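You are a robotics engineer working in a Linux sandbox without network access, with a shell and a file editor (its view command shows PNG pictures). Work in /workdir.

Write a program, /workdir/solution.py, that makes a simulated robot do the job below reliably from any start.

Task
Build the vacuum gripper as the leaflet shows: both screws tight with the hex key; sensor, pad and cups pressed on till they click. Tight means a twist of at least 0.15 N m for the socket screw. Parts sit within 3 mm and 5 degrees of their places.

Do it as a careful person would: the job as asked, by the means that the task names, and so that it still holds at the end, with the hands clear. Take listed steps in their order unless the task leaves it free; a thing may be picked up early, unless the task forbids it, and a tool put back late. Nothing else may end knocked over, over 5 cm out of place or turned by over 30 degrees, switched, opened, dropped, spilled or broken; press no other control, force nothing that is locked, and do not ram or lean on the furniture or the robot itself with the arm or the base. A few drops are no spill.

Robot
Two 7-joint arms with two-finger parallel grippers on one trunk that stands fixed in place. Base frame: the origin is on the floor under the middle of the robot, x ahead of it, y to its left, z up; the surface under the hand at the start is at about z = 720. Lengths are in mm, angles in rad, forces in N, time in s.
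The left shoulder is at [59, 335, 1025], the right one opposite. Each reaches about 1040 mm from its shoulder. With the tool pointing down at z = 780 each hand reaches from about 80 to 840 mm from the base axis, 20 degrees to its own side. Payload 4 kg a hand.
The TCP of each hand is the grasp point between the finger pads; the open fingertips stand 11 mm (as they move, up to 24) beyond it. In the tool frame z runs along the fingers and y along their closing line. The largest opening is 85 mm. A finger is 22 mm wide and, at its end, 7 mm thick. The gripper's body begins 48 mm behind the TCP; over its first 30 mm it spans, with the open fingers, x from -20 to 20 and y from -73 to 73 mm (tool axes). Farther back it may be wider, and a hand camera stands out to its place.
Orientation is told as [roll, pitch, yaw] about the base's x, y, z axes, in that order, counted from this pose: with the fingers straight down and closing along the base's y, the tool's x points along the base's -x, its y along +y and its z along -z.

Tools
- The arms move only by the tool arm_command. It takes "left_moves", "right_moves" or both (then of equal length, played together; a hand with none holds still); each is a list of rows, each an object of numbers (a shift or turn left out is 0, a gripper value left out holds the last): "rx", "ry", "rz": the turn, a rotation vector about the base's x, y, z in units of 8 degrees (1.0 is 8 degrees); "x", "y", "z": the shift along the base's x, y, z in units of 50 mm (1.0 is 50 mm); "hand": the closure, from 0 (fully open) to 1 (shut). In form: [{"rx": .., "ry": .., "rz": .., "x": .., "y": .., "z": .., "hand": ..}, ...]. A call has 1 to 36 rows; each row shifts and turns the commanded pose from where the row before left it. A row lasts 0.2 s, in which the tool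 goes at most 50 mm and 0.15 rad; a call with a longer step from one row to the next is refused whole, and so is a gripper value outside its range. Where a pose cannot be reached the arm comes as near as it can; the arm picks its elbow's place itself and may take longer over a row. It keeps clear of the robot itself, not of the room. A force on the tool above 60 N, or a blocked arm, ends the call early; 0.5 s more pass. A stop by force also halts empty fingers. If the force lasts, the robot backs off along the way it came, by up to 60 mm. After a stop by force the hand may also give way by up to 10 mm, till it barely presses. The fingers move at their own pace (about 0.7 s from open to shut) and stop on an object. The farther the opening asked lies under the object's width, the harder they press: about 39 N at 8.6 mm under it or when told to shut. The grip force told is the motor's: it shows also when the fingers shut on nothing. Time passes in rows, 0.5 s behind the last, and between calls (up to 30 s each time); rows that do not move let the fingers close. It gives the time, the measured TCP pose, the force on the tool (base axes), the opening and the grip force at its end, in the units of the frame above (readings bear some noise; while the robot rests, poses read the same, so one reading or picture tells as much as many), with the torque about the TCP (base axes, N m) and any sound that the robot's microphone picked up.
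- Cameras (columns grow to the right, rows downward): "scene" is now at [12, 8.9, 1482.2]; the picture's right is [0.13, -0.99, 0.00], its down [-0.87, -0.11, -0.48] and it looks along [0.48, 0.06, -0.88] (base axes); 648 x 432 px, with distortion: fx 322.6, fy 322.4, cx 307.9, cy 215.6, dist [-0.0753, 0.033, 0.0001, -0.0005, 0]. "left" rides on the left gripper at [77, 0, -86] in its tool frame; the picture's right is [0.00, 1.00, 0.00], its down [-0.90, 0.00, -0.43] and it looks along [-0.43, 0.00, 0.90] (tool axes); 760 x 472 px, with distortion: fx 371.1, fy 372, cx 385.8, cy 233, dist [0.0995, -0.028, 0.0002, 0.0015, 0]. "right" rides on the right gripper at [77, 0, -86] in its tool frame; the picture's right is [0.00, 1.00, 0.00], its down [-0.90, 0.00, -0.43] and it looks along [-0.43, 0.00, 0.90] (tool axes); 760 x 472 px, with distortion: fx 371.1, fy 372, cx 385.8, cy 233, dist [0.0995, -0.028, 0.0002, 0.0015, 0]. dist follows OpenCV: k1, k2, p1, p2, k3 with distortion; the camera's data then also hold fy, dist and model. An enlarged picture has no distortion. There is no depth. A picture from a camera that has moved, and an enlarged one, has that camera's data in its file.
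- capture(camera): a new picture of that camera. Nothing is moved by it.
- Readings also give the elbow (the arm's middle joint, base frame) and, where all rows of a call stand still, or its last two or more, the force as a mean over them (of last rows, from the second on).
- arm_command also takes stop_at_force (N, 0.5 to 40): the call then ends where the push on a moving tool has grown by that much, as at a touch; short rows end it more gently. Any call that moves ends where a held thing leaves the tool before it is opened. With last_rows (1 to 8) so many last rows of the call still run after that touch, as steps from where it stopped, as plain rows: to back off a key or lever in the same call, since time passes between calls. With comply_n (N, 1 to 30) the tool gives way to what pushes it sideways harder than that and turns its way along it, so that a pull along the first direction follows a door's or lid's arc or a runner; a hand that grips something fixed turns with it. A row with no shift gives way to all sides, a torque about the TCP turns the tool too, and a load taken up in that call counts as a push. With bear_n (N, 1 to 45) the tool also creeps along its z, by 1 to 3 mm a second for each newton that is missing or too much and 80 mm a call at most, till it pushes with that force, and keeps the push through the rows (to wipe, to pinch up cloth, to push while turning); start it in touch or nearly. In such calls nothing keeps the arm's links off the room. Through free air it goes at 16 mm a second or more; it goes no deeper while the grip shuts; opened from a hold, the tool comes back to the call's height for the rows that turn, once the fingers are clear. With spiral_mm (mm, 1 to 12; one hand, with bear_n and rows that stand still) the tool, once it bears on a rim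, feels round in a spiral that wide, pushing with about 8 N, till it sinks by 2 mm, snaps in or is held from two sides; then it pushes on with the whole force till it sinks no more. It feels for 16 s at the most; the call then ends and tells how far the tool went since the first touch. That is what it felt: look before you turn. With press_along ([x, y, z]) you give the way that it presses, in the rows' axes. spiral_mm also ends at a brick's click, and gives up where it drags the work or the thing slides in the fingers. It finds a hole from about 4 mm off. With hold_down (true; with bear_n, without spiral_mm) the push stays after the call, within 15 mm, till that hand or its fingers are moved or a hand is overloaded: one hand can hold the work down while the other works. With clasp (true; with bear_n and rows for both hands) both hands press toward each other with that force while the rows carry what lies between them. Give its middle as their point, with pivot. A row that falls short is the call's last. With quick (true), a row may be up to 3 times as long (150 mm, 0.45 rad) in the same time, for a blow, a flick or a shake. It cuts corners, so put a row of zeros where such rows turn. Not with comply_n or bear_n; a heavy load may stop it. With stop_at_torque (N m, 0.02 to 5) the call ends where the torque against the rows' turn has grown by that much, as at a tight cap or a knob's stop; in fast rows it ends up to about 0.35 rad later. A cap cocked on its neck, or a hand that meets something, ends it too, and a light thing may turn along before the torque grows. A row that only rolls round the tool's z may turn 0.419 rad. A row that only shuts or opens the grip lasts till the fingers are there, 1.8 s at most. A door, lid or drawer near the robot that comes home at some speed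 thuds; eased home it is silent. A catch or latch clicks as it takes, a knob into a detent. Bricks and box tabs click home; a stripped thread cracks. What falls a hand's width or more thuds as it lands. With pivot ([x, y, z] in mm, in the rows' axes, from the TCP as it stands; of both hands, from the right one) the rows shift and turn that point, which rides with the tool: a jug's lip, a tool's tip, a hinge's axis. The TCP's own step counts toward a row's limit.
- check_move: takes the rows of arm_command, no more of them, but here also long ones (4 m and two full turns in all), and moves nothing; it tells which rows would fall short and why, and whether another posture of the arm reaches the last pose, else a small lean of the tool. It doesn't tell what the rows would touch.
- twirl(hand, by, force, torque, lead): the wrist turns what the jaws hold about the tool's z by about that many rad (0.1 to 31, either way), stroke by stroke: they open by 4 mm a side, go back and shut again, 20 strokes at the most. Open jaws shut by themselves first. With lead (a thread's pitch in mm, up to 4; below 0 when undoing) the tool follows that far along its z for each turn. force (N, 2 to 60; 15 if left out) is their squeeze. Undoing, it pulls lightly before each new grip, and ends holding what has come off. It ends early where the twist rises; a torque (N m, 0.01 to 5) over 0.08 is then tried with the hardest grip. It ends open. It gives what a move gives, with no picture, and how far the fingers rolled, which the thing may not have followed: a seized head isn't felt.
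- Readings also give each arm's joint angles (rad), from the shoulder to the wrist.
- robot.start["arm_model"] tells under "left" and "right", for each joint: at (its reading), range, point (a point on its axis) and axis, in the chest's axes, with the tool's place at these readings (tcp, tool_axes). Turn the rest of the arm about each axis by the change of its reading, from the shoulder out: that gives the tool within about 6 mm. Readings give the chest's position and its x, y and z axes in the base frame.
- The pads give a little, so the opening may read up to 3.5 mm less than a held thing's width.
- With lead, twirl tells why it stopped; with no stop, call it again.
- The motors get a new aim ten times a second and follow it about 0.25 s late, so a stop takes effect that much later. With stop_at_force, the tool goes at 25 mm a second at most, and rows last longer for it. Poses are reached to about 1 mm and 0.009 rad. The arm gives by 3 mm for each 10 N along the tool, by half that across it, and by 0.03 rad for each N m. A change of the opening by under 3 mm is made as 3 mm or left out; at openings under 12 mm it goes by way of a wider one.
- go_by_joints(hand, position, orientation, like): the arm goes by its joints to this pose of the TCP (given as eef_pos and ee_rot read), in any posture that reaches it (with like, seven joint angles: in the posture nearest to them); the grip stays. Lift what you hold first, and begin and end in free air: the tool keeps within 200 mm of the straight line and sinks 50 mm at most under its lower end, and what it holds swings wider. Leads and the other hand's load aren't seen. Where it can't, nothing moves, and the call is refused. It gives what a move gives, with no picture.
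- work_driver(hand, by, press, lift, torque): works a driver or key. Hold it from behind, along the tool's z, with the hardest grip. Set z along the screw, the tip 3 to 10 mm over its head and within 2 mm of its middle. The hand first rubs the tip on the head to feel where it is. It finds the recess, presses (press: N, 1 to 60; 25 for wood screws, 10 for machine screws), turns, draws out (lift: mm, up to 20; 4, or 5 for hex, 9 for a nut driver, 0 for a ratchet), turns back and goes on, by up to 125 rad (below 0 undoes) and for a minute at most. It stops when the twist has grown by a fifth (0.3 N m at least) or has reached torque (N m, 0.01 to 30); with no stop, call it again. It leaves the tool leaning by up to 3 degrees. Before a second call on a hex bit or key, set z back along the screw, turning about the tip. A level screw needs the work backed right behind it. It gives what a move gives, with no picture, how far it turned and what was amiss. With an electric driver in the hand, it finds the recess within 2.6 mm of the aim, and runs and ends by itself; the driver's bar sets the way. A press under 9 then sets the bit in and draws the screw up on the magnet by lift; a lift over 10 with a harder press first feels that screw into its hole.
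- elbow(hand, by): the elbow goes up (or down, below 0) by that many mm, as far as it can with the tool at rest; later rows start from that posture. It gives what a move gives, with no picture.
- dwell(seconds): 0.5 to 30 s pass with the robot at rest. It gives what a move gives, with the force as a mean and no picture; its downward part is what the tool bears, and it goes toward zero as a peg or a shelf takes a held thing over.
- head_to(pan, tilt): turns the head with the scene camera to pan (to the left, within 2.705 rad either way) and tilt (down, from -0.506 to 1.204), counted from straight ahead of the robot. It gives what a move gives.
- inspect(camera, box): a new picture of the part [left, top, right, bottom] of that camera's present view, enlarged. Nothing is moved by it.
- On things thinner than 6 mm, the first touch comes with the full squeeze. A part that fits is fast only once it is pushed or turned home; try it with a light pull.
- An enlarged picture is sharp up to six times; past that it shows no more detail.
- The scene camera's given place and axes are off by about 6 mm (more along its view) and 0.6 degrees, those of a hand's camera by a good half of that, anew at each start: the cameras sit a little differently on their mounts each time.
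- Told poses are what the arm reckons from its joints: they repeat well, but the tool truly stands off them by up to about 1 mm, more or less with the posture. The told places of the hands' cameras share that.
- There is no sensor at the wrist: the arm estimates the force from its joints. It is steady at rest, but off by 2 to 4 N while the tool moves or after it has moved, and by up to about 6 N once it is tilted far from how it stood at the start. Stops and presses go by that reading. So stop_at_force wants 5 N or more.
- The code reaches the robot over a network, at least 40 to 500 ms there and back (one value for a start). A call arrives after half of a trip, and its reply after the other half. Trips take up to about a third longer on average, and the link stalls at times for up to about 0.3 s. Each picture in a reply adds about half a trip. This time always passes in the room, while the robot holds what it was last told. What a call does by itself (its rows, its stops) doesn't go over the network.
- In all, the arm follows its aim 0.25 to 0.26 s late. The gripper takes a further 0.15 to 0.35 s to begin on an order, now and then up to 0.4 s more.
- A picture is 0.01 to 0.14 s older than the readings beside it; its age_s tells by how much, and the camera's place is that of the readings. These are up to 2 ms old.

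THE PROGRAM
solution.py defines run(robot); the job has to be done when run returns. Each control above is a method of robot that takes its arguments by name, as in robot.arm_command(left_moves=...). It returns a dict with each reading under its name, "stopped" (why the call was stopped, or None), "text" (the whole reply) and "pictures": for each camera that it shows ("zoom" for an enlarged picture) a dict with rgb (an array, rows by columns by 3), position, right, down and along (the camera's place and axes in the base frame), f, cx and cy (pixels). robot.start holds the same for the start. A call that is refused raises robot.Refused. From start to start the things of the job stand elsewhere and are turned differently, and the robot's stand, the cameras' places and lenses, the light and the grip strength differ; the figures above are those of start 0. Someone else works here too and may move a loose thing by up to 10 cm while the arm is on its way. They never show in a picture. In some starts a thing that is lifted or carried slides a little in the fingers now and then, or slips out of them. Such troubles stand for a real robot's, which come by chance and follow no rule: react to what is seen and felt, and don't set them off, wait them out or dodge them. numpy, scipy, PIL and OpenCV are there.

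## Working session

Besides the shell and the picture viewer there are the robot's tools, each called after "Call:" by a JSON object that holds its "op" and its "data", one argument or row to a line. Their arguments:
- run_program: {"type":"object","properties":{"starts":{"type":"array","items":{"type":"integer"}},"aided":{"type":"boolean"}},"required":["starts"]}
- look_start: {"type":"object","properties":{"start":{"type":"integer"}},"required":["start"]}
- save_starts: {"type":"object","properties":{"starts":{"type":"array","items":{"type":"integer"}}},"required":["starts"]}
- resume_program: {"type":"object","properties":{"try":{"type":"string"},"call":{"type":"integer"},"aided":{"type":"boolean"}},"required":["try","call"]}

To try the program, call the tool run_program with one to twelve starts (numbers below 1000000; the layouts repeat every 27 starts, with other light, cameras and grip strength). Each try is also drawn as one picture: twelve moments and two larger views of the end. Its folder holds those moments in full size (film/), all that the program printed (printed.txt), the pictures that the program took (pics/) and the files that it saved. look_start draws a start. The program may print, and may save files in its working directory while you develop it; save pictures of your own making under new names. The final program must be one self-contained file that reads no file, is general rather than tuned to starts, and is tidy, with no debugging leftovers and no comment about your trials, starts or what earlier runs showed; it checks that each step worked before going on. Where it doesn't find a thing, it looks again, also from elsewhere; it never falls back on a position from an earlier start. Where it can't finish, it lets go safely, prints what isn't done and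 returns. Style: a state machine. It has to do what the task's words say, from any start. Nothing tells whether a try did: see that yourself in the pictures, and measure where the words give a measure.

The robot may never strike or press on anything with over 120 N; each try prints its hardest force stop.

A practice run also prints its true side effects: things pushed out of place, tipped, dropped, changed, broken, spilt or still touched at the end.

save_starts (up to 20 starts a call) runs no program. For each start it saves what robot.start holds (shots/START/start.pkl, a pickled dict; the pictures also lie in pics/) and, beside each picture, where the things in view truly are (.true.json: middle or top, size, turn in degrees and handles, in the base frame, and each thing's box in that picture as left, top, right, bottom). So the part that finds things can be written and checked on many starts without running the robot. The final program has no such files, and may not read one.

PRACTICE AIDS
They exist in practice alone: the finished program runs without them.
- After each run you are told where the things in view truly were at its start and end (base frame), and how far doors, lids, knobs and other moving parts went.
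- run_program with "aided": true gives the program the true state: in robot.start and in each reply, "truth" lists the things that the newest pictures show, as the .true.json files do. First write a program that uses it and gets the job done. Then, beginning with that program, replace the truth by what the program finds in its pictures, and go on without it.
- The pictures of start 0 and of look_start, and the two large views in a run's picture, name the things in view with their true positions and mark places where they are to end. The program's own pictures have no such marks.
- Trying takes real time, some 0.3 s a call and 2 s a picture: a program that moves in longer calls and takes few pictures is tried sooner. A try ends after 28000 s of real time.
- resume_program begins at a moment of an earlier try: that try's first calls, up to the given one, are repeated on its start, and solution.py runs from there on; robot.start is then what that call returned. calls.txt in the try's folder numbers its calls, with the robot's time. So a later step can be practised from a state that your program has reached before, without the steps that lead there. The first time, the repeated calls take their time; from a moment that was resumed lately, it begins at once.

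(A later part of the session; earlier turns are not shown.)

```bash
cd /workdir && cp src_021/c_shapes.py src/ && cat src/c_shapes.py src/f_fit.py src/g_kinds.py
```

```text
# ---------------------------------------------------------------------------------------------
# The things. Each has its own frame: z is up once it is mounted, and starts at its underside.
# ---------------------------------------------------------------------------------------------

def circle(x, y, z, r, count=None, sunk=0.0):
    """Points and tangents of a level circle; sunk is how far it lies under the face that it is seen through."""
    a = np.linspace(0, 2 * np.pi, count or int(np.clip(4 * r, 14, 48)), endpoint=False)
    c, s, o = np.cos(a), np.sin(a), 0 * a
    return np.stack([x + r * c, y + r * s, z + o, -s, c, o, sunk + o], 1)


def line(a, b, count=10):
    """Points and tangents of a straight edge."""
    a, b = np.array(a, float), np.array(b, float)
    t = (np.arange(count)[:, None] + 0.5) / count
    return np.hstack([a + t * (b - a), np.tile([*unit(b - a), 0], (count, 1))])


def rectangle(z, hx, hy, count=14):
    corners = [(hx, hy, z), (-hx, hy, z), (-hx, -hy, z), (hx, -hy, z)]
    return np.vstack([line(corners[i - 1], corners[i], count) for i in range(4)])


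def silhouette(corners, eye):
    """Points and tangents of the outline of a convex body."""
    R = turn(swing(UP, corners.mean(0) - eye))
    seen = (corners - eye) @ R
    ring = corners[cv2.convexHull(np.float32(seen[:, :2] / seen[:, 2:]), returnPoints=False).ravel()]
    return [line(a, b, int(1 + np.linalg.norm(b - a) / 3)) for a, b in zip(ring, np.roll(ring, 1, 0))]


def bevelled(solid, bevel):
    """The corners of a box with bevelled edges."""
    return np.vstack([Solid(solid.pose, solid.half - bevel * (1 - axis)).corners() for axis in np.eye(3)])


class Shape:
    """A thing's solids, its sharp edges, its round flanks as (x, y, r0, z0, r1, z1) and the corners of a convex part."""

    def __init__(self, solids, edges, flanks=(), coloured=None, opaque=None, convex=None, middle=0.5):
        self.solids, self.edges, self.flanks, self.convex = solids, np.vstack(edges), flanks, convex
        self.coloured, self.opaque = coloured or solids, Obstacles(opaque or solids)
        self.height = max(s.corners()[:, 2].max() for s in solids)
        self.middle = UP * self.height * middle
        self.skin = np.vstack([s.skin(max(3.5, s.half.max() / 5)) for s in solids])
        self.core = np.vstack([Solid(s.pose, s.half * 0.8, s.round).skin(max(3.0, s.half.max() / 3)) for s in self.coloured])
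        self.radius = max(np.linalg.norm(s.corners() - self.middle, axis=1).max() for s in solids)

    def outline(self, eye):
        """Points and tangents of the edges that are seen from the eye (given in the thing's frame)."""
        edges = [self.edges]
        for x, y, r0, z0, r1, z1 in self.flanks:
            cos = (r0 + (r1 - r0) * (eye[2] - z0) / (z1 - z0)) / np.hypot(eye[0] - x, eye[1] - y)
            if abs(cos) < 1:
                for side in (1, -1):
                    out = heading(np.arctan2(eye[1] - y, eye[0] - x) + side * np.arccos(cos))
                    edges.append(line([x, y, z0] + r0 * out, [x, y, z1] + r1 * out, int(min(2 + (z1 - z0) / 2, 10))))
        edges = np.vstack(edges)
        edges = edges[~self.opaque.hide(edges[:, :3] + edges[:, 6:] * UP, eye)]
        return edges if self.convex is None else np.vstack([edges, *silhouette(self.convex, eye)])


def lathe(profile, rims, coloured=slice(None)):
    """A round thing from its profile and its sharp rims, both as (radius, z) from below."""
    flanks = [(0, 0, *a, *b) for a, b in zip(profile, profile[1:]) if b[1] > a[1]]
    solids = []
    for _, _, r0, z0, r1, z1 in flanks:
        ticks = np.linspace(0, 1, int(np.ceil(abs(r1 - r0) / 1.7)) + 1 + (r0 == r1))
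        solids += [post(0, 0, z0 + a * (z1 - z0), z0 + b * (z1 - z0), r0 + (r1 - r0) * (a + b) / 2 - abs(r1 - r0) * (b - a) / 4)
                   for a, b in zip(ticks, ticks[1:])]
    return Shape(solids, [circle(0, 0, z, r, None, *sunk) for r, z, *sunk in rims], [f for f in flanks if f[5] - f[3] > 1.5], solids[coloured])


CORNERS = [(1, 1), (1, -1), (-1, 1), (-1, -1)]
STEMS = [(50.0 * a, 50.0 * b) for a, b in CORNERS]
SCREW_HOLES = [(21.0, 0.0), (-21.0, 0.0)]
SENSOR_HOLE = (0.0, -53.0)


def flange_holes(z):
    return [circle(x, y, z, 4.5) for x, y in SCREW_HOLES] + [circle(0, 27, z, 3.5), circle(0, -27, z, 5)]


STAND = Shape(
    [box(0, 0, 0, 8, 50, 60), post(0, 0, 8, 29, 22), box(0, 0, 29, 45, 31, 38),
     post(0, 27, 45, 57, 3), post(0, -27, 45, 57, 4.5)],
    [rectangle(45, 31, 38), circle(0, 27, 57, 2), circle(0, -27, 57, 3.5)]
    + [circle(x, y, 45, 4.15, 20) for x, y in SCREW_HOLES] + [circle(40.7 * a, 50.6 * b, 9, 3.4) for a, b in CORNERS],
    [(0, 27, 3, 46, 3, 55), (0, -27, 4.5, 46, 4.5, 55)])

BRASSWORK = [post(0, 0, 8, 18, 9), post(0, 0, 18, 28, 5)] + [post(x, y, 7.6, 41, 4) for x, y in STEMS]

PLATE = Shape(
    [box(0, 0, 0, 8, 31, 38), post(*SENSOR_HOLE, 0, 8, 12), *BRASSWORK]
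    + [solid for x, y in STEMS for solid in (box(0.72 * x, 0.72 * y, 0, 7.6, 20, 7.5, np.arctan2(y, x)),
                                             post(x, y, 0, 7.6, 11))],
    flange_holes(8) + [circle(*SENSOR_HOLE, 8, 6.2), circle(*SENSOR_HOLE, 8, 12), circle(0, 0, 28, 4),
                       line((31, -20, 8), (31, 20, 8)), line((-31, -20, 8), (-31, 20, 8)), line((-20, 38, 8), (20, 38, 8))]
    + [circle(x, y, z, r, 18) for x, y in STEMS for z, r in ((41, 3), (7.5, 11))],
    [(0, 0, 9, 9, 9, 17), (0, 0, 5, 20, 5, 27)] + [(x, y, 4, 10, 4, 39) for x, y in STEMS], BRASSWORK)

GASKET = Shape([box(0, 0, 0, 4, 31, 38)], flange_holes(4) + [rectangle(4, 31, 38)])

HANDLE = box(0, 0, 86, 106, 35, 8)
KEY = Shape([HANDLE, post(0, 0, 0, 76, 3.3), post(0, 0, 76, 86, 6)], [circle(0, 0, 0, 3.2, 8)], [(0, 0, 3.2, 1, 3.2, 35), (0, 0, 3.2, 35, 3.2, 70)],
            [HANDLE], convex=bevelled(HANDLE, 4), middle=0.75)

KEY_TIP = lathe([(3.2, 0), (3.2, 10)], [(3.2, 0)])
SCREW = lathe([(3, 0), (4, 1.3), (4, 22), (6.5, 22), (6.5, 30)], [(2.8, 0), (6.5, 22), (6.4, 29.8)])
SENSOR = lathe([(4.5, 0), (6, 1.5), (6, 12), (8, 12), (8, 34)], [(4.5, 0), (8, 12), (7.8, 33.7), (5.4, 34.2)], slice(2, 3))
PAD = lathe([(11, 0), (11, 11.5), (24, 18), (26, 18), (26, 27)], [(11, 0.3), (26, 18.3), (26, 26.5), (8.9, 27), (7.6, 27)])
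COLLAR = lathe([(9, 0), (9, 10)], [(9, 0.4), (9, 9.6), (4.3, 0.8, -0.8), (4.3, 9.2, 0.8)])
CUP = lathe([(7.5, 0), (7.5, 9), (9.8, 11.4), (7.5, 14), (11, 18.7)],
            [(7.5, 0.4), (4.15, 0.8, -0.8), (9.8, 11.4), (11, 18.5), (4.85, 15.2, 3.5)])
SPRING = Shape([post(0, 0, 0, 16, 7)], [circle(0, 0, z, r, 30) for z in (1, 15) for r in (5.3, 6.8)],
               [(0, 0, 6.8, 1, 6.8, 15)], opaque=[post(0, 0, 1, 15, 6.8)])

LEAFLET = Shape([box(0, 0, 0, 297, 0.3, 210)],
                [line((0, a, b), (0, c, d), 25) for a, b, c, d in
                 ((-210, 0, 210, 0), (210, 0, 210, 297), (210, 297, -210, 297), (-210, 297, -210, 0))])

PEGS = [(x, y) for x in (-75, -25, 25) for y in (140, 190, 240, 290)] + [(80, 255)]
BASES = [box(0, 215, 0, 6, 110, 100), box(5, -200, 0, 6, 115, 70), box(-20, -375, 0, 6, 23, 75), STAND.solids[0]]
BOLTS = [post(b.pose.p[0] + i * (b.half[0] - inset), b.pose.p[1] + j * (b.half[1] - inset), 6, b.half[2] * 2 + 1.5, 3.5)
         for b, inset in zip(BASES, (6, 6, 6, 9.3)) for i, j in CORNERS]
FITTINGS = (BOLTS + [post(x, y, 6, 13.5, 3) for x, y in PEGS]
            + [box(x, y, 6, 14, 25, 4) for x in (45, -70) for y in (-185, -215)])
SOCKET = post(80, 175, 6, 20, 13)
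RACK = box(-20, -375, 6, 36, 13, 60)
STAND_LABEL = box(-40, 0, 8, 8.1, 6.5, 36)
KEY_HOME = Pose((-20, -420, 3))
PEGS_AND_HOLES = np.array([*STEMS, *SCREW_HOLES, SENSOR_HOLE, (0, 0), (0, 27), (0, -27), *PEGS, SOCKET.pose.p[:2], KEY_HOME.p[:2]])

# ---------------------------------------------------------------------------------------------
# Fitting a thing's edges to pictures
# ---------------------------------------------------------------------------------------------

class Shot:
    """A view that is made ready for one thing near a given place.

    tint tells for each pixel how much it looks like that thing; screens are solids that may hide it.
    """

    def __init__(self, view, place, radius, tint=None, screens=(), tint_edges=0.0):
        self.view, self.tint = view, tint
        self.tone = np.dstack([view.tone, tint * tint_edges]).astype(np.float32) if tint_edges else view.tone
        way = place + np.linspace(0, 1, 30)[:, None] * (view.pose.p - place)
        fingers = [Solid(s.pose, s.half + 0.9, s.round) for s in view.hand]
        screens = [s for s in [*screens, *fingers] if Obstacles([s]).gap(way, radius + 9) < radius + 8]
        self.screens = Obstacles(screens) if screens else None

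    def shows(self, points):
        shown = self.view.inside(self.view.project(points))
        return shown & ~self.screens.hide(points, self.view.pose.p) if self.screens else shown

    def edges(self, shape, pose):
        """The shape's edges in the view: points in the room, their pixels, and their normals in the picture."""
        edges = shape.outline(pose.local(self.view.pose.p))
        edges = edges[self.shows(pose(edges[:, :3]))]
        points = pose(edges[:, :3])
        pixels = self.view.project(points)
        along = unit(self.view.project(points + 0.1 * edges[:, 3:6] @ pose.R.T) - pixels)
        return points, pixels, along[:, ::-1] * [-1, 1]

    def tinted(self, shape, pose):
        """How much the picture looks like the thing where its coloured body should show (None if hidden)."""
        points = pose(shape.core)
        points = points[self.shows(points)]
        return float(sample(self.tint, self.view.project(points)[None]).mean()) if len(points) > 5 else None


def nearest_edges(tone, pixels, normals, span):
    """For each pixel: how far along its normal the picture's edge lies, and how clear that edge is (0 to 1)."""
    steps = np.arange(-np.ceil(span) - 1.5, np.ceil(span) + 1.6, 0.5)
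    across = pixels[:, None] + normals[:, None] * steps[:, None]
    along = (normals[:, ::-1] * [-1, 1])[:, None]
    left, middle, right = (sample(tone, across + k * along) for k in (-1.5, 0, 1.5))
    profile = (left + middle + right) / 3
    slope = np.linalg.norm(profile[:, 2:] - profile[:, :-2], axis=2)
    slant = np.linalg.norm(left - right, axis=2)[:, 1:-1] / 3
    peak = (slope[:, 1:-1] >= slope[:, 2:]) & (slope[:, 1:-1] > slope[:, :-2])
    clear = np.clip(slope - slant, 0, None)[:, 1:-1] * peak
    best = (np.sqrt(clear) * np.exp(-0.5 * (steps[2:-2] / span) ** 2)).argmax(1)
    row = np.arange(len(best))
    a, b, c = slope[row, best], slope[row, best + 1], slope[row, best + 2]
    offset = steps[best + 2] + 0.5 * np.clip(0.5 * (a - c) / (a - 2 * b + c - 1e-6), -1, 1)
    return offset, np.clip((clear[row, best] - 0.06) / 0.2, 0, 1)


def fit(shape, pose, shots, spans, slack, frame=np.eye(3), error=None):
    """Moves the pose till the shape's edges lie on those in the shots.

    spans: how far (mm) edges are looked for, round by round. slack: how far the pose may be off,
    as three shifts and three turns along the frame's axes. If a camera error is given, it is
    fitted too, in place. Returns the pose, the share of its visible edges that were found, and their number.
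    """
    slack = np.r_[slack, [4.0] * 6] if error is not None else np.array(slack, float)
    moved = np.zeros(len(slack))
    found = count = 0
    for span in [*spans, None]:
        middle = pose(shape.middle)
        rows, offsets, weights = [np.zeros((0, len(slack)))], [[]], [[]]
        for shot in shots:
            points, pixels, normals = shot.edges(shape, pose)
            if len(points) == 0:
                continue
            view, scale = shot.view, shot.view.scale(middle)
            offset, clear = nearest_edges(shot.tone, pixels, normals, max((span or 0.4) * scale, 1.5))
            if span is None:
                found += (clear * (abs(offset) < max(0.4 * scale, 1.0))).sum()
                count += len(points)
                continue
            c = view.pose.local(points)
            n = np.c_[normals, -(normals * c[:, :2]).sum(1) / c[:, 2]] * (view.f / scale) / c[:, 2:]
            room = n @ view.pose.R.T
            columns = [room @ frame, np.cross(points - middle, room) @ frame]
            rows.append(np.hstack(columns + ([] if error is None else [-n, np.cross(n, c) / 200])))
            offsets.append(offset / scale)
            weights.append(clear)
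        if span is None:
            return pose, found / max(count, 1), count
        J, r, clear = np.vstack(rows) * slack, np.concatenate(offsets), np.concatenate(weights)
        step = np.zeros(len(slack))
        for _ in range(4):
            w = clear / (1 + ((r - J @ step) / (0.1 + span / 3)) ** 2) / (0.4 + span / 3) ** 2
            step = np.linalg.solve(J.T @ (w[:, None] * J) + np.eye(len(slack)), J.T @ (w * r) - moved)
        moved += step
        step = step * slack
        R = turn(frame @ step[3:6]) @ pose.R
        pose = Pose(middle + frame @ step[:3] - R @ shape.middle, R)
        if error is not None:
            error += step[6:]
            for shot in shots:
                shot.view.pose = shot.view.told @ misplacement(error)


def edge_directions(tone, blur):
    """Two maps that tell the direction of edges (as a doubled angle), with strong and faint ones alike."""
    gx, gy = cv2.Sobel(tone, cv2.CV_32F, 1, 0, scale=1 / 8), cv2.Sobel(tone, cv2.CV_32F, 0, 1, scale=1 / 8)
    xx, yy, xy = (gx * gx).sum(2), (gy * gy).sum(2), (gx * gy).sum(2)
    return [cv2.GaussianBlur(m / (xx + yy + 0.06), (0, 0), blur) for m in (xx - yy, 2 * xy)]


def guesses(shape, shots, middle, attitudes, radius, height):
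    """Tries the shape in each attitude all round the given middle; gives (score, pose), the best first."""
    cell = max(0.7, shape.radius / 45)
    ticks = np.arange(-radius, radius + 0.1, max(cell * 1.3, radius / 16))
    grid = np.stack(np.meshgrid(ticks, ticks, np.arange(-height, height + 0.1, 2.2 * cell)), -1).reshape(-1, 3)
    half = int((shape.radius + 4) / cell)
    wide = half + int(np.hypot(radius * 1.42, height) / cell) + 2
    scores = np.zeros((len(attitudes), len(grid)))
    for shot in shots:
        view = shot.view
        zoom, centre = view.scale(middle) * cell, view.project(middle)
        patch = centre + zoom * np.stack(np.meshgrid(*[np.arange(-wide, wide + 1)] * 2), -1)
        nearer = np.linalg.norm(middle - view.pose.p) - shape.middle[2]
        shown = shot.shows((view.pose.p + view.rays(patch) * nearer).reshape(-1, 3)).reshape(patch.shape[:2])
        maps = edge_directions(shot.tone, zoom) + ([] if shot.tint is None else [shot.tint])
        maps = [np.float32(sample(m, patch) * shown) for m in maps]
        shifts = ((view.project(middle + grid) - centre) / zoom + wide - half)[:, None]
        for k, R in enumerate(attitudes):
            pose = Pose(middle - R @ shape.middle, R)
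            edges = shape.outline(pose.local(view.pose.p))
            pixels = view.project(pose(edges[:, :3]))
            along = unit(view.project(pose(edges[:, :3] + 0.1 * edges[:, 3:6])) - pixels)
            at = tuple(np.clip(np.int32((pixels - centre) / zoom + half + 0.5), 0, 2 * half).T[::-1])
            kernels = np.zeros((3, 2 * half + 1, 2 * half + 1), np.float32)
            np.add.at(kernels[0], at, (along[:, 1] ** 2 - along[:, 0] ** 2) / len(pixels))
            np.add.at(kernels[1], at, -2 * along[:, 0] * along[:, 1] / len(pixels))
            if shot.tint is not None:
                for solid in shape.coloured:
                    corners = (view.project(pose(solid.corners())) - centre) / zoom + half
                    cv2.fillConvexPoly(kernels[2], cv2.convexHull(np.int32(corners * 4)), 1, shift=2)
                rim = cv2.dilate(kernels[2], np.ones((7, 7))) - kernels[2]
                kernels[2] = 0.6 * (kernels[2] / kernels[2].sum() - rim / rim.sum())
            match = sum(cv2.matchTemplate(m, kernel, cv2.TM_CCORR) for m, kernel in zip(maps, kernels))
            scores[k] += sample(match, shifts)[:, 0] / len(shots)
    best = [(s.max(), Pose(middle + grid[s.argmax()] - R @ shape.middle, R)) for s, R in zip(scores, attitudes)]
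    return sorted(best, key=lambda guess: -guess[0])


# ---------------------------------------------------------------------------------------------
# The kinds of loose things: how they look and how they may lie
# ---------------------------------------------------------------------------------------------

def ramp(x, none, full):
    return np.clip((x - none) / (full - none), 0, 1)


def blurred(image, sigma):
    return cv2.GaussianBlur(image, (0, 0), sigma)


def orange(view, scale):
    return ramp(view.redness, 0.7, 0.95) * ramp(view.redness + 0.35 * view.blueness, 0.55, 0.7)


def yellow(view, scale):
    return ramp(view.blueness, -0.35, -0.8) * ramp(view.redness, 0.25, 0.4) * ramp(view.redness, 0.72, 0.65)


def brass(view, scale):
    return ramp(view.blueness, -0.3, -0.5) * ramp(view.redness, 0.55, 0.65) * ramp(view.redness, 1.0, 0.9)


def blue(view, scale):
    return ramp(view.blueness, 0.12, 0.3) * ramp(view.redness, 0.35, 0.15)


def green(view, scale):
    return ramp(view.blueness, -0.15, -0.35) * ramp(view.redness, 0.2, 0.0)


def black(view, scale):
    return ramp(view.light, -0.9, -1.4) * ramp(view.redness, 0.85, 0.7) * ramp(view.blueness, 0.3, 0.15)


def white(view, scale):
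    """Grey, and lighter than what lies round it."""
    small = cv2.resize(view.light, None, fx=0.5 / scale, fy=0.5 / scale, interpolation=cv2.INTER_AREA)
    ground = cv2.resize(cv2.morphologyEx(small, cv2.MORPH_OPEN, np.ones((29, 29))), tuple(view.size))
    grey = ramp(abs(view.redness - 0.42), 0.25, 0.12) * ramp(view.blueness, -0.35, -0.2)
    return grey * ramp(view.light - ground, 0.15, 0.35) * ramp(view.light, -0.2, 0.0)


def wiry(view, scale):
    """Full of fine bright and dark lines, as a coil of steel wire is."""
    green_tone = view.tone[..., 1]
    fine = np.minimum(abs(green_tone - blurred(green_tone, 0.8 * scale)), 0.55)
    steely = (ramp(view.blueness, -0.55, -0.35) * ramp(view.blueness, 0.35, 0.2) * ramp(view.redness, 0.9, 0.75)
              * ramp(blurred(view.light, scale), -1.3, -0.9))
    return ramp(blurred(fine * np.float32(steely), 0.8 * scale), 0.08, 0.22)


def attitudes(tilts, step):
    """Orientations of a round thing whose axis is tilted by these angles toward all sides."""
    return [turn(t * heading(a)) for t in tilts
            for a in np.linspace(0, 2 * np.pi, max(1, int(2 * np.pi * np.sin(t) / step)), endpoint=False)]


def yaws(step, span=np.pi, first=np.eye(3)):
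    return [turn(UP * a) @ first for a in np.arange(-span, span, step)]


ANY_WAY = attitudes(np.linspace(0, np.pi, 11), 0.3)
UPRIGHT = [np.eye(3)]
KEY_LIES = [yaws(0.15, np.pi / 2), yaws(0.1, first=turn([np.pi / 2, 0, 0])),
            [R for tilt in (1.25, 1.57, 1.9, np.pi) for roll in (-0.5, 0, 0.5)
             for R in yaws(0.2, first=turn([tilt, 0, 0]) @ turn(UP * roll))]]


class Kind:
    """A kind of loose thing.

    lies: sets of orientations to try, the likelier set first. patch: the least and the most
    area (mm2) of its colour. proof: the share of its edges that a true sighting shows at least.
    """

    def __init__(self, name, shape, colour, lies, patch, grain, proof, tint_edges=4.0, round_=True):
        self.name, self.shape, self.colour, self.lies, self.grain = name, shape, colour, lies, grain
        self.patch, self.proof, self.tint_edges, self.round = patch, proof, tint_edges, round_
        self.big = bool(shape.radius > 45)
        self.field, self.shrink = max(64, 2.3 * shape.radius + 25), 1 if self.big else 2

    def shots(self, views, place, screens):
        return [Shot(v, place, self.shape.radius + 10, np.float32(self.colour(v, v.scale(place))), screens, self.tint_edges)
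                for v in views]


KINDS = {kind.name: kind for kind in (
    Kind("plate", PLATE, brass, [yaws(0.07)], (120, 900), 9, 0.3, 0.0, False),
    Kind("gasket", GASKET, green, [yaws(0.08)], (1800, 9000), 8, 0.45, round_=False),
    Kind("key", KEY, green, KEY_LIES, (350, 3500), 6, 0.3, round_=False),
    Kind("pad", PAD, white, [UPRIGHT, ANY_WAY], (500, 3600), 10, 0.45, 0.0),
    Kind("sensor", SENSOR, yellow, [ANY_WAY], (70, 900), 5, 0.4),
    Kind("screw", SCREW, black, [attitudes([1.1, 1.42, 1.75], 0.22), ANY_WAY], (70, 700), 4, 0.4, 0.0),
    Kind("collar", COLLAR, orange, [UPRIGHT, attitudes([0.25, 0.5, 0.8, 1.2, 1.57], 0.3)], (50, 1200), 2, 0.45),
    Kind("cup", CUP, blue, [attitudes([0, np.pi], 1), ANY_WAY], (60, 1600), 2, 0.45),
    Kind("spring", SPRING, wiry, [UPRIGHT, attitudes([1.57], 0.25), attitudes([0.3, 0.6], 0.25)], (45, 700), 7, 0.35, 0.0))}

SPANS = [2.0, 1.4, 1.0, 0.7, 0.5]


def merit(kind, pose, shots, least_tint=0.0):
    """How well the shots bear out a thing of this kind at this pose, from 0 to 1."""
    _, share, count = fit(kind.shape, pose, shots, [], [0] * 6)
    tints = [t for t in (shot.tinted(kind.shape, pose) for shot in shots) if t is not None]
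    shown = count / sum(len(kind.shape.outline(pose.local(shot.view.pose.p))) for shot in shots)
    return share * float(ramp(shown, 0.05, 0.5)) * float(np.clip(1.3 * np.mean(tints or [0]), least_tint, 1))


def recognise(kind, views, place, bench, *but, quick=False):
    """The pose of a thing of this kind near the place, and its merit; but are things to be left out of account."""
    shape, shots, ground = kind.shape, kind.shots(views, place, bench.screens(*but)), bench.obstacles(*but)
    best = (None, 0.0)
    for lies in kind.lies:
        for _, pose in guesses(shape, shots, place, lies, *((30, 14) if kind.big else (12, 9)))[:2 if quick else 5]:
            free = fit(shape, pose, shots, [4, 3] * kind.big + SPANS, [3, 3, 3, 0.15, 0.15, 0.15])[0]
            for pose, favour in [(free, 1.0), *((flat, 1.12) for flat in rested(kind, free, shots, bench))]:
                borne = ramp(ground.gap(pose(shape.skin)), 12, 2.3) * ramp(ground.gap(bench.bare_skin(shape, pose)), -6, -1.5)
                value = favour * merit(kind, pose, shots) * float(borne)
                best = max(best, (pose, value), key=lambda b: b[1])
        if best[1] > kind.proof + 0.3:
            break
    return best


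def rested(kind, pose, shots, bench):
    """The pose as it is if the thing stands flat on the floor under it, or a spring lies on it; none unless it nearly does."""
    shape, middle = kind.shape, pose(kind.shape.middle)
    lying = shape is SPRING and abs(pose.axis[2]) < 0.7
    level = unit(pose.axis * [1, 1, 0]) if lying else UP * np.sign(pose.axis[2])
    R = turn(swing(pose.axis, level)) @ pose.R
    flat = np.array([*middle[:2], bench.floor_under(middle) + (shape.solids[0].half[0] if lying else shape.middle[2])])
    if shape is KEY or angle(pose.axis, level) > 0.4 or abs(flat[2] - middle[2]) > 5:
        return []
    return [fit(shape, Pose(flat - R @ shape.middle, R), shots, SPANS[1:], [3, 3, 0, 0, 0, 0.1])[0]]
```

```bash
cd /workdir && cat src/h_bench.py src/j_seats.py
```

```text
# ---------------------------------------------------------------------------------------------
# The bench: what is known to stand where
# ---------------------------------------------------------------------------------------------

TABLE_EDGE = -395.0
TABLE_TOP = box(0, 0, -50, 0, 900, 900)
WALLS = [box(480, 0, 0, 900, 100, 900), box(0, 740, 0, 900, 900, 100), box(0, -760, 0, 900, 900, 100)]


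class Thing:
    """A thing that is to be handled.

    sure is false once it may have moved, seat is set once it is mounted, sunk is how far a screw has been turned in,
    misses is how often the fingers have failed to get it where it lies.
    """

    def __init__(self, kind, pose, sure=True):
        self.kind, self.pose, self.sure = kind, pose, sure
        self.seat, self.sunk, self.misses = None, 0.0, 0

    @property
    def middle(self):
        return self.pose(self.kind.shape.middle)

    @property
    def solids(self):
        return [s.moved(self.pose) for s in self.kind.shape.solids]


class Bench:
    """The stand with the fixtures that go with it, the leaflet (in the stand's frame) and the things found."""

    def __init__(self, stand, leaflet):
        self.stand, self.leaflet, self.things = stand, leaflet, []

    def fixed(self, solids):
        return [s.moved(self.stand) for s in solids]

    def sheet(self, margin):
        sheet = LEAFLET.solids[0]
        return self.fixed([Solid(self.leaflet @ sheet.pose, sheet.half + margin)])

    def screens(self, *but):
        """All that may hide something."""
        return (self.fixed(STAND.solids[1:] + [RACK, SOCKET]) + self.sheet(0)
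                + [s for thing in self.things if thing not in but for s in thing.solids])

    def floors(self):
        return self.fixed([TABLE_TOP, *BASES])

    def floor_under(self, point):
        at = self.stand.local(point)
        return TABLE + max([2 * b.half[2] for b in BASES if (abs(at - b.pose.p) < b.half)[:2].all()] or [0])

    def hurdles(self, *but):
        """All that stands up from the floors."""
        return self.screens(*but) + self.sheet(9) + self.fixed(FITTINGS + WALLS)

    def obstacles(self, *but):
        return Obstacles(self.floors() + self.hurdles(*but))

    def bare_skin(self, shape, pose):
        """Points on a thing's surface, but for those where it may sit on a peg or in a hole."""
        points = pose(shape.skin)
        return points[np.linalg.norm(self.stand.local(points)[:, None, :2] - PEGS_AND_HOLES, axis=2).min(1) > 7.6]

    def in_rack(self, key):
        """Whether the key at this pose stands in its hole as it should; it may lean a little there."""
        off = np.linalg.norm(key(17 * UP) - (self.stand @ KEY_HOME)(17 * UP))
        return off < 4.5 and key.tilt < 0.15 and abs(np.sin(key.yaw)) < 0.3

    def bare_spot(self, thing, side, room):
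        """A place on this side of the table, not far from its middle, that has so much room if any has."""
        hurdles = Obstacles(self.hurdles(thing) + self.fixed(BASES))
        places = self.stand([(x, side * y, 6) for x in range(-290, -140, 20) for y in range(20, 330, 20)])
        return max(places, key=lambda place: hurdles.gap(place[None], room) - 0.1 * np.linalg.norm(place[:2] - (480, 90 * side)))

    def of_kind(self, kind):
        return [thing for thing in self.things if thing.kind is kind]


def find_stand(view):
    """The stand's rough place in a picture of the whole bench, by the pattern that the grey bases make."""
    cell = 3.0
    x, y = np.meshgrid(np.arange(250, 1050, cell), np.arange(-800, 800, cell), indexing="ij")
    redness = sample(view.redness - view.blueness / 2, view.project(np.stack([x, y, 0 * x + TABLE + 4], -1)))
    grey = np.float32(ramp(redness - np.percentile(redness, 25), 0, 0.4))
    u, v = np.meshgrid(np.arange(-180, 181, cell), np.arange(-510, 511, cell), indexing="ij")
    outside = np.min([np.maximum(abs(u - b.pose.p[0]) - b.half[0], abs(v - b.pose.p[1]) - b.half[1]) for b in BASES], 0)
    pattern = np.float32(-np.clip(outside / 3, -1, 1) * (abs(outside) < 18))
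    pattern[pattern < 0] *= -pattern[pattern > 0].sum() / pattern[pattern < 0].sum()
    match = cv2.matchTemplate(grey, pattern, cv2.TM_CCORR)
    at = np.unravel_index(match.argmax(), match.shape)
    return Pose((x[at] + 180, y[at] + 510, TABLE))


def find_leaflet(view, stand):
    """The leaflet's pose in the stand's frame, and the share of its border that bears it out."""
    shot = Shot(view, stand.p, 0)
    lies = [R for lean in (0.5, 0.56, 0.62) for R in yaws(0.04, 0.13, turn([0, lean, 0]))]
    fits = [fit(LEAFLET, pose, [shot], [9, 6, 4, 3, 2], [10, 10, 0, 0, 0.03, 0.05])
            for _, pose in guesses(LEAFLET, [shot], stand((238, 35, 126)), lies, 100, 0)[:6]]
    pose, share, _ = max(fits, key=lambda f: f[1])
    return stand.inverse() @ pose, share


def table_colour(views):
    """The table is the least red of what these views show."""
    pixels = np.vstack([v.colours.reshape(-1, 3) for v in views])
    redness = np.concatenate([v.redness[::4, ::4].ravel() for v in views])
    return np.median(pixels[redness < np.percentile(redness, 30)], 0)


def calibrate(views, stand):
    """Fits the stand's pose and the camera's error to views from all sides; gives both and how well they fit."""
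    shots = [Shot(view, stand.p, STAND.radius) for view in views]
    seen = [guesses(STAND, [shot], stand(STAND.middle), yaws(0.04, 0.1), 30, 0)[0][1].p for shot in shots]
    error = np.zeros(6)
    pose, share, _ = fit(STAND, Pose(np.median(seen, 0)), shots, [7, 6, 5, 4, 3, 2, 1.5, 1, 0.7, 0.5, 0.5],
                         [10, 10, 0, 0, 0, 0.05], error=error)
    return pose, error, share


def spots(kind, view, bench, thorough):
    """Places in the view where the kind's colour shows; unless thorough, not on any known thing."""
    scale = view.scale(view.on_level(view.size / 2, TABLE))
    others = [thing for thing in bench.things if thorough and thing.kind is not kind]
    known = view.hand + bench.screens(*others) + bench.fixed(BOLTS + [STAND_LABEL]) * (kind.colour is wiry)
    mask = np.uint8((kind.colour(view, scale) > 0.5) & ~view.cover(known, 2.0))
    disc = cv2.getStructuringElement(cv2.MORPH_ELLIPSE, (int(kind.grain * scale) | 1,) * 2)
    mask = cv2.morphologyEx(cv2.morphologyEx(mask, cv2.MORPH_CLOSE, disc), cv2.MORPH_OPEN, disc)
    _, _, stats, centres = cv2.connectedComponentsWithStats(mask)
    ground, places = bench.obstacles(), []
    for area, centre in zip(stats[1:, 4] / scale ** 2, centres[1:]):
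        if kind.patch[0] < area < kind.patch[1]:
            ray = np.array([view.on_level(centre, z) for z in np.arange(TABLE + 110, TABLE - 4, -2)])
            level = ray[ground.hide(ray, view.pose.p).argmax(), 2]
            places.append(view.on_level(centre, level + 3 + min(kind.shape.middle[2], 20 if kind.big else 8)))
    return [place for place in places if bench.stand.local(place)[0] > TABLE_EDGE]


def sightings(kinds, views, bench, thorough):
    """For each kind: where things of it seem to lie in these views, as (merit, place), the likeliest first."""
    found = {kind: [] for kind in kinds}
    for view in views:
        for kind in kinds:
            for place in spots(kind, view, bench, thorough):
                pose, value = recognise(kind, [view], place, bench, quick=True)
                found[kind].append((value, pose(kind.shape.middle) if value > kind.proof else place))
    for seen in found.values():
        seen.sort(key=lambda s: -s[0])
        seen[:] = [s for i, s in enumerate(seen) if all(np.linalg.norm((s[1] - t[1])[:2]) > 11 for t in seen[:i])]
    return found


# ---------------------------------------------------------------------------------------------
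# The seats, in the order of the leaflet
# ---------------------------------------------------------------------------------------------

PLATE_LEVEL = 49.2
SCREW_TRAVEL = 6.8
SCREW_PITCH = 1.25


class Seat:
    """Where a thing belongs, in the frame of the mounted plate.

    entry is how far above its seat the thing first meets its pin or hole; drops are the heights
    at which it may be let go, the best first; click tells that it has to be pressed home.
    """

    def __init__(self, kind, place, entry, drops, click=False):
        self.kind, self.place, self.entry, self.drops, self.click = KINDS[kind], place, entry, drops, click
        self.name = f"{kind} at ({place[0]:.0f}, {place[1]:.0f})" if any(place[:2]) else kind
        self.reversible = kind in ("spring", "collar")

    def pose(self, plate):
        return plate @ Pose(self.place)

    def goals(self, plate):
        """The poses in which the thing may be let go, with their extra costs. The key may be set right later."""
        ways = [(Pose(), 0.0)] + [(Pose(2 * self.kind.shape.middle, turn([np.pi, 0, 0])), 0.0)] * self.reversible
        if self.kind.shape is KEY:
            ways += [(Pose(R=turn(UP * i * np.pi / 8)), 2.0 if i == 8 else 5.0) for i in range(1, 16)]
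        return [((self.pose(plate) + UP * drop) @ way, (drop - self.drops[0]) / 4 + extra) for drop in self.drops for way, extra in ways]

    def has(self, pose, plate):
        """Whether a thing at this pose sits in the seat or, if it has to click, is ready to be pressed home."""
        middle = self.kind.shape.middle
        x, y, z = self.pose(plate).local(pose(middle)) - middle
        tilt = min(pose.tilt, np.pi - pose.tilt) if self.reversible else pose.tilt
        twist = 0.0 if self.kind.round else abs(wrap(pose.yaw - plate.yaw))
        return np.hypot(x, y) < 2.2 and -2.5 < z < (self.entry - 2 if self.click else 2.8) and max(tilt, twist) < 0.1


GASKET_SEAT = Seat("gasket", (0, 0, 45 - PLATE_LEVEL), 12, (4.5, 6.5))
PLATE_SEAT = Seat("plate", (0, 0, 0), 7.8, (0.5,))
SCREW_SEATS = [Seat("screw", (x, y, -7.2), 15.2, (1.5, 5, 8)) for x, y in SCREW_HOLES]
LATER_SEATS = ([Seat("sensor", (*SENSOR_HOLE, -4), 12, (1.5, 5), True), Seat("pad", (0, 0, 20), 8, (1,), True)]
               + [Seat("spring", (x, y, 7.6), 33.4, (4, 10, 16)) for x, y in STEMS]
               + [Seat("collar", (x, y, 23.8), 17.2, (2, 7)) for x, y in STEMS]
               + [Seat("cup", (x, y, 34.3), 6.7, (1,), True) for x, y in STEMS])
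KEY_SEAT = Seat("key", KEY_HOME.p - UP * PLATE_LEVEL, 33, (3, 12))
SEATS = [GASKET_SEAT, PLATE_SEAT, *SCREW_SEATS, *LATER_SEATS]
```

```bash
cd /workdir && cat src/i_plan.py
```

```text
# ---------------------------------------------------------------------------------------------
# Planning grips. A thing gets to its seat in one carry or, if it has to be turned over or to
# change hands, in several, between which it rests on the table.
# ---------------------------------------------------------------------------------------------

STANDOFF = 45.0
DARINGS = (0.0, 0.4, 1.0)
CARRY_COST = 3.0


def pitched(pitches, spins=(0.0,)):
    """Tool orientations that close across a thing's z."""
    return [turn(UP * spin) @ turn([0, pitch, 0]) @ DOWNWARD for spin in spins for pitch in pitches]


class Hold:
    """A pair of faces to hold a thing by, width apart, from z0 to z1 and reach to each side of its axis.

    tools are the tool orientations for it. squeeze is how far the jaws are told to close past the width,
    give is how far they may really get, least is the least length of the faces that the pads must cover.
    All of this is told in frame, a pose in the thing's own frame.
    """

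    def __init__(self, width, z0, z1, tools, squeeze=9.0, reach=0.0, least=3.5, give=4.6, cost=0.0, frame=Pose()):
        self.width, self.z0, self.z1, self.tools, self.frame = width, z0, z1, tools, frame
        self.squeeze, self.reach, self.least, self.give, self.cost = squeeze, reach, least, give, cost

    def grips(self, shape):
        """Each way to lay the finger pads on the faces, as (tool pose in the thing's frame, cost, hold)."""
        tip, middle = fingertip(self.width), UP * (self.z0 + self.z1) / 2
        levels = np.linspace(self.z0, self.z1, 21)[:, None] * UP
        for R in self.tools:
            face = levels + np.linspace(-self.reach, self.reach, 9)[:, None, None] * np.cross(R[:, 1], UP)
            for bite, shift in itertools.product((0.5, 2, 3.5, 6, 10), (0,) if shape is PLATE else (0, -4.5, 4.5, -8, 8)):
                tool = Pose(middle + R @ (shift, 0, bite - tip), R)
                x, _, z = tool.local(face).transpose(2, 0, 1)
                covered = ((abs(x) < 10) & (z < tip - 0.7)).any(0).mean() * (self.z1 - self.z0)
                tool = self.frame @ tool
                if covered >= self.least and hand_body(int(self.width) + 3).gap(tool.local(shape.skin)) > 0.3:
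                    short = max(1 - covered / min(self.z1 - self.z0, 12), 0)
                    yield tool, self.cost + 5 * short ** 2 + (shift / 12) ** 2 + (max(5 - bite, 0) / 6) ** 2, self


def end_to_end(shape, radius, **more):
    """The hold by the two end faces of a round thing."""
    return Hold(shape.height, -radius, radius, pitched([0.0], (0, np.pi)), reach=radius, cost=2,
                frame=Pose(shape.middle, turn([np.pi / 2, 0, 0])), **more)


ALL_ROUND = pitched(np.radians(np.arange(-171, 181, 9)))
NEAR_UPRIGHT = np.radians([-24, -16, -8, 0, 8, 16, 24])
ACROSS_KEY = pitched(np.radians(np.arange(-135, 136, 9)), (np.pi / 2, -np.pi / 2))
KEY_FROM_BEHIND = Hold(16, 86, 106, pitched([0.0], (0, np.pi)), 16, 35)

HOLDS = {
    "gasket": [Hold(76, 0, 4, pitched(NEAR_UPRIGHT, (0, np.pi)), 3.5, 31, 1.5),
               Hold(62, 0, 4, pitched(NEAR_UPRIGHT, (np.pi / 2, -np.pi / 2)), 3.5, 38, 1.5)],
    "plate": [Hold(18, 8, 18, pitched(NEAR_UPRIGHT, np.arange(24) * np.pi / 12))],
    "key": [KEY_FROM_BEHIND, Hold(70, 86, 106, ACROSS_KEY, 9, 6, cost=3), Hold(6.4, 44, 76, ACROSS_KEY, 6.4, least=10, cost=4)],
    "screw": [Hold(13, 22, 30, ALL_ROUND)],
    "sensor": [Hold(16, 12, 34, ALL_ROUND, least=5)],
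    "pad": [Hold(52, 18, 27, ALL_ROUND), Hold(22, 0, 11, ALL_ROUND)],
    "spring": [Hold(14, 0, 16, ALL_ROUND, least=6)],
    "collar": [Hold(18, 0, 10, ALL_ROUND)],
    "cup": [Hold(20, 10, 18.7, ALL_ROUND, 8.5, give=7)]}

HOLDS_IN_NEED = {
    "screw": [end_to_end(SCREW, 4), Hold(8, 3, 20, ALL_ROUND, 8, least=6, cost=2)],
    "sensor": [end_to_end(SENSOR, 5), Hold(12, 1, 11, ALL_ROUND, least=5, cost=2)],
    "spring": [end_to_end(SPRING, 7, give=7)],
    "collar": [end_to_end(COLLAR, 9)],
    "cup": [end_to_end(CUP, 7, squeeze=8.5, give=7)]}

RESTING_TILTS = {"screw": (1.42, 1.75), "sensor": (1.57,), "pad": (0, 0.87, 1.35), "spring": (0, 1.57),
                 "collar": (0, 1.57), "cup": (0, 1.4, 1.75), "plate": (0,), "gasket": (0,), "key": (1.57,)}


class Grips:
    """Grips as arrays: tool poses in the thing's frame (p, R), their costs and their holds."""

    def __init__(self, grips):
        tools, costs, self.holds = zip(*grips)
        self.p, self.R = np.array([t.p for t in tools]), np.array([t.R for t in tools])
        self.cost = np.array(costs)
        self.attitudes, first, self.attitude = np.unique(self.R, return_index=True, return_inverse=True, axis=0)
        self.attitude, self.attitude_p = self.attitude.ravel(), self.p[first]
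        self.hull = np.array([Pose(p, R)(hand_hull(int(hold.width))) for p, R, hold in zip(self.p, self.R, self.holds)])


@lru_cache(None)
def hand_hull(width):
    """The corners of the hand that come lowest, however it leans."""
    solids = hand_solids(width)
    return np.vstack([solids[i].corners() for i in (0, 1, 4, 7, 8, 10)])


@lru_cache(None)
def grips_of(name, in_need):
    holds = HOLDS[name] + HOLDS_IN_NEED.get(name, []) * in_need
    return Grips([grip for hold in holds for grip in hold.grips(KINDS[name].shape)])


def steps(way, step):
    """Points along a way that is given as shifts from its start, with the length gone at each."""
    corners = np.array([np.zeros(3), *way])
    lengths = np.r_[0, np.cumsum(np.linalg.norm(np.diff(corners, axis=0), axis=1))]
    gone = np.arange(step, lengths[-1] + step, step)
    return zip(np.stack([np.interp(gone, lengths, c) for c in corners.T], 1), gone)


def ways_out(points, obstacles):
    """Ways to lift a thing's points clear, as lists of shifts: straight up if that is free, else sideways first."""
    start = min(obstacles.gap(points), 0.5)

    def free(way):
        return all(obstacles.gap(points + shift, 3) > min(start - 0.8 + 0.12 * gone, 1.8) for shift, gone in steps(way, 2.5))

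    if free([UP * STANDOFF]):
        return [[UP * STANDOFF]]
    for far in (5, 12, 22, 36):
        ways = [[UP * lift, UP * lift + far * side, UP * STANDOFF + far * side] for lift in (4, 8, 1.5) for side in RING[::3]]
        ways = [way for way in ways if free(way)]
        if ways:
            return ways[:6]
    return []


class Stop:
    """A pose at which one arm may take a thing up or let it go, with the cost of each grip there.

    The costs begin as lower bounds; resolve makes that of one grip true by testing for collisions.
    """

    def __init__(self, arm, kind, grips, pose, ways, room, extra=0.0):
        self.arm, self.grips, self.ways, self.room = arm, grips, ways, room
        level = turn(UP * np.arctan2(pose.axis[1], pose.axis[0])) @ turn([0, pose.tilt, 0])
        self.poses = [Pose(pose.p, R) for R in level @ turn(np.arange(24)[:, None] * UP * np.pi / 12)] if kind.round else [pose]
        frames = np.array([pose.R for pose in self.poses])
        R = frames[None] @ grips.attitudes[:, None]
        p = pose.p + np.einsum("sij,gj->gsi", frames, grips.attitude_p)
        lean = angle(R[..., 2], -UP)
        strain = (arm.strain(p, R) + arm.strain(p + 40 * UP, R)) / 2 + lean ** 2 + (np.maximum(lean - 0.85, 0) / 0.17) ** 2
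        lowest = pose.p[2] + (grips.hull @ frames[:, 2].T).min(1)
        self.costs = np.where(lowest > TABLE + room.floor_gap, strain[grips.attitude] + extra, np.inf)
        self.least = self.costs.min(1)
        self.way_of = {}

    def tool(self, grip, spin):
        return self.poses[spin] @ Pose(self.grips.p[grip], self.grips.R[grip])

    def resolve(self, grip):
        """Tells by how much the grip's cost has risen."""
        before = self.least[grip]
        while True:
            spin = self.costs[grip].argmin()
            if (grip, spin) in self.way_of or np.isinf(self.costs[grip, spin]):
                self.least[grip] = self.costs[grip, spin]
                return self.least[grip] - before if np.isfinite(before) else 0.0
            cost, self.way_of[grip, spin] = self.room.cost(self.tool(grip, spin), self.grips.holds[grip].width, self.ways)
            self.costs[grip, spin] += cost

    def visit(self, grip):
        spin = self.costs[grip].argmin()
        hold = self.grips.holds[grip]
        return Visit(self.arm, self.poses[spin], self.tool(grip, spin), hold, hold.width + self.room.play, self.way_of[grip, spin])


Visit = namedtuple("Visit", "arm pose tool hold opening way")


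class Room:
    """The room that one arm has for handling one thing; daring lets it go closer to what is in the way."""

    def __init__(self, bench, arm, *but, daring=0.0):
        self.floors = Obstacles(bench.floors())
        self.hurdles = Obstacles(bench.hurdles(*but) + [arm.parked_other()])
        self.floor_gap, self.least_gap, self.play = 1.2 - 0.8 * daring, 1.0 - 1.8 * daring, 9.0 - 5 * daring
        self.arm = arm

    def cost(self, tool, width, ways):
        """The cost of the hand's coming and going at this tool pose, and the way for it with the thing."""
        shut = clearance(self.hurdles, tool, width, 3)
        if shut < self.least_gap or min(clearance(self.floors, tool, w, 3) for w in (width, width + self.play)) < self.floor_gap:
            return np.inf, None
        gap = shut + 4
        for back in (0, 10, 25, STANDOFF):
            gap = min(gap, clearance(self.hurdles, tool + -back * tool.axis, width + self.play, 7))
            if gap < self.least_gap:
                return np.inf, None
        for way in ways:
            if all(clearance(self.hurdles, tool + shift, width, 3) >= self.least_gap for shift, _ in steps(way, 15)):
                return ((7 - gap) / 3.5) ** 2 + self.arm.reluctance(tool), way
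        return np.inf, None


def cheapest(starts, rests, ends):
    """The cheapest chain of at most three carries from a start to an end, or one that is nearly as cheap.

    starts and ends are lists of stops; each rest is a list with one stop for each arm.
    Gives the chain's cost and its first carry, as the visits to take the thing and to leave it.
    """
    stops = [stop for rest in rests for stop in rest]
    grips, found = starts[0].grips, (np.inf, None, None)
    for rounds in itertools.count():
        if rounds == 60:
            for stop, grip in itertools.product(starts, range(len(grips.cost))):
                stop.resolve(grip)
        leaving, chains = starts, [[(0.0, [])] * len(starts)]
        best = (np.inf, None)
        for depth in range(3 if rests else 1):
            arrivals = carries(leaving, chains[-1], ends + stops, grips)
            best = min([best, *arrivals[:len(ends)]], key=lambda a: a[0])
            either = iter(arrivals[len(ends):])
            at_rests = [min([next(either) for _ in rest], key=lambda a: a[0]) for rest in rests]
            leaving = stops
            chains.append([chain for chain, rest in zip(at_rests, rests) for _ in rest])
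        cost, chain = best
        if cost + min(0.1 + 0.02 * rounds, 1.0) >= found[0]:
            return found
        cost += sum(stop.resolve(grip) for stop, grip in {(stop, grip) for *pair, grip in chain for stop in pair})
        if cost < found[0]:
            first, second, grip = chain[0]
            found = cost, first.visit(grip), second.visit(grip)


def carries(sources, chains, targets, grips):
    """For each target, the cheapest of the chains to the sources with one more carry added, as (cost, chain)."""
    found = {}
    for arm in {stop.arm for stop in targets}:
        own = [i for i, stop in enumerate(sources) if stop.arm is arm]
        if own:
            costs = np.array([sources[i].least + chains[i][0] for i in own])
            found[arm] = costs.min(0) + grips.cost + CARRY_COST, np.array(own)[costs.argmin(0)]
    arrivals = []
    for target in targets:
        costs, source = found.get(target.arm, (np.inf, None))
        costs = costs + target.least
        grip = costs.argmin()
        if np.isinf(costs[grip]):
            arrivals.append((np.inf, None))
        else:
            arrivals.append((costs[grip], chains[source[grip]][1] + [(sources[source[grip]], target, grip)]))
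    return arrivals


def resting_poses(bench, thing):
    """Poses in which the thing may be laid on free spots of the table."""
    shape, poses = thing.kind.shape, []
    for place in (bench.bare_spot(thing, side, shape.radius + 70) for side in (-1, 1)):
        for tilt in RESTING_TILTS[thing.kind.name]:
            for R in yaws(np.pi / 6, first=turn([tilt, 0, 0])) if tilt or not thing.kind.round else UPRIGHT:
                pose = Pose(place - R @ shape.middle, R)
                poses.append(pose + UP * (TABLE + 1.0 - pose(shape.skin)[:, 2].min()))
    return poses


def plan(bench, arms, thing, goals, ignored=(), daring=0.0):
    """The cost of bringing the thing to one of the goals, and the first carry for it.

    goals are pairs of a pose and an extra cost; with none, the thing is only to be laid aside.
    """
    kind, grips = thing.kind, grips_of(thing.kind.name, daring > 0)
    rooms = {arm: Room(bench, arm, thing, *ignored, daring=daring) for arm in arms}
    ways = ways_out(bench.bare_skin(kind.shape, thing.pose), bench.obstacles(thing, *ignored)) or [[UP * STANDOFF]] * (daring > 0)

    def stops(pose, ways, extra=0.0):
        return [Stop(arm, kind, grips, pose, ways, rooms[arm], extra) for arm in arms]

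    starts = stops(thing.pose, ways)
    ends = [stop for pose, extra in goals for stop in stops(pose, [[UP * STANDOFF]], extra)]
    direct = cheapest(starts, [], ends) if ends else (np.inf,)
    if direct[0] < 2 * CARRY_COST + 1.5:
        return direct
    rests = [stops(pose, [[UP * STANDOFF]], 0.3 * pose.tilt * (not goals)) for pose in resting_poses(bench, thing)]
    return cheapest(starts, rests, ends) if ends else cheapest(starts, [], sum(rests, []))


def plan_push(bench, arms, thing):
    """How the shut fingertips can best push the thing into the open: an arm, its first tool pose and the shift, or None."""
    obstacles = bench.obstacles(thing)
    hurdles = Obstacles(bench.hurdles(thing) + bench.fixed(BASES) * bool(bench.floor_under(thing.middle) == TABLE))
    skin, column = thing.pose(thing.kind.shape.skin), thing.middle + np.arange(0, 70, 7)[:, None] * UP
    least = min(obstacles.gap(skin + UP), 0.5) - 0.8
    options = []
    for way in RING[::3]:
        shifts = list(itertools.takewhile(lambda shift: obstacles.gap(skin + UP + shift) > least, np.arange(4, 61, 4)[:, None] * way))
        gains = [(hurdles.gap(column + shift, 30) - hurdles.gap(column, 30)) / 2 + shift @ way / 20 for shift in shifts]
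        for tool in pushing_poses(skin, way) if len(shifts) > 2 else ():
            for arm in arms:
                cost = arm.strain(tool.p, tool.R) + arm.reluctance(tool)
                options.append((cost - max(gains), cost, arm, tool, shifts, gains))
    best = (1.5, None)
    for bound, cost, arm, tool, shifts, gains in sorted(options, key=lambda option: option[0]):
        if bound > best[0] - 0.5:
            break
        if all(clearance(obstacles, tool + -back * tool.axis, 0, 3) > 1.2 for back in (0, 10, 25, STANDOFF)):
            free = list(itertools.takewhile(lambda shift: clearance(obstacles, tool + shift, 0, 3) > 1.2, shifts))
            for shift, gain in zip(free[2:], gains[2:]):
                best = min(best, (cost - gain, (arm, tool, shift)), key=lambda b: b[0])
    return best[1]


def pushing_poses(skin, way):
    """Tool poses that have the shut fingertips just behind these points, for a push along the way."""
    low, high = skin[:, 2].min(), skin[:, 2].max()
    leans = [np.zeros(3)] + [lean * side for lean in (0.3, 0.6, 0.9) for side in RING[::4]]
    for lean, yaw, z in itertools.product(leans, np.arange(8) * np.pi / 4, (low + 2.5, max(low + 4, high - 4))):
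        R = tool_turn(lean, yaw)
        tips = hand_skin(0)[0] @ R.T
        tips = tips[tips[:, 2] < tips[:, 2].min() + high - z]
        p = skin.mean(0) - tips.mean(0)
        yield Pose(p + way * ((skin @ way).min() - 3 - ((p + tips) @ way).max()) + UP * (z - p[2] - tips[:, 2].min()), R)


def best_visit(bench, arm, thing, grips, goals, daring=0.0):
    """The best visit of this arm to one of the goals with one of these grips, or None."""
    room = Room(bench, arm, thing, daring=daring)
    stops = [Stop(arm, thing.kind, Grips(grips), pose, [[UP * STANDOFF]], room, extra) for pose, extra in goals]
    while True:
        stop = min(stops, key=lambda stop: stop.least.min())
        grip = stop.least.argmin()
        if np.isinf(stop.least[grip]):
            return None
        if stop.resolve(grip) == 0:
            return stop.visit(grip)
```

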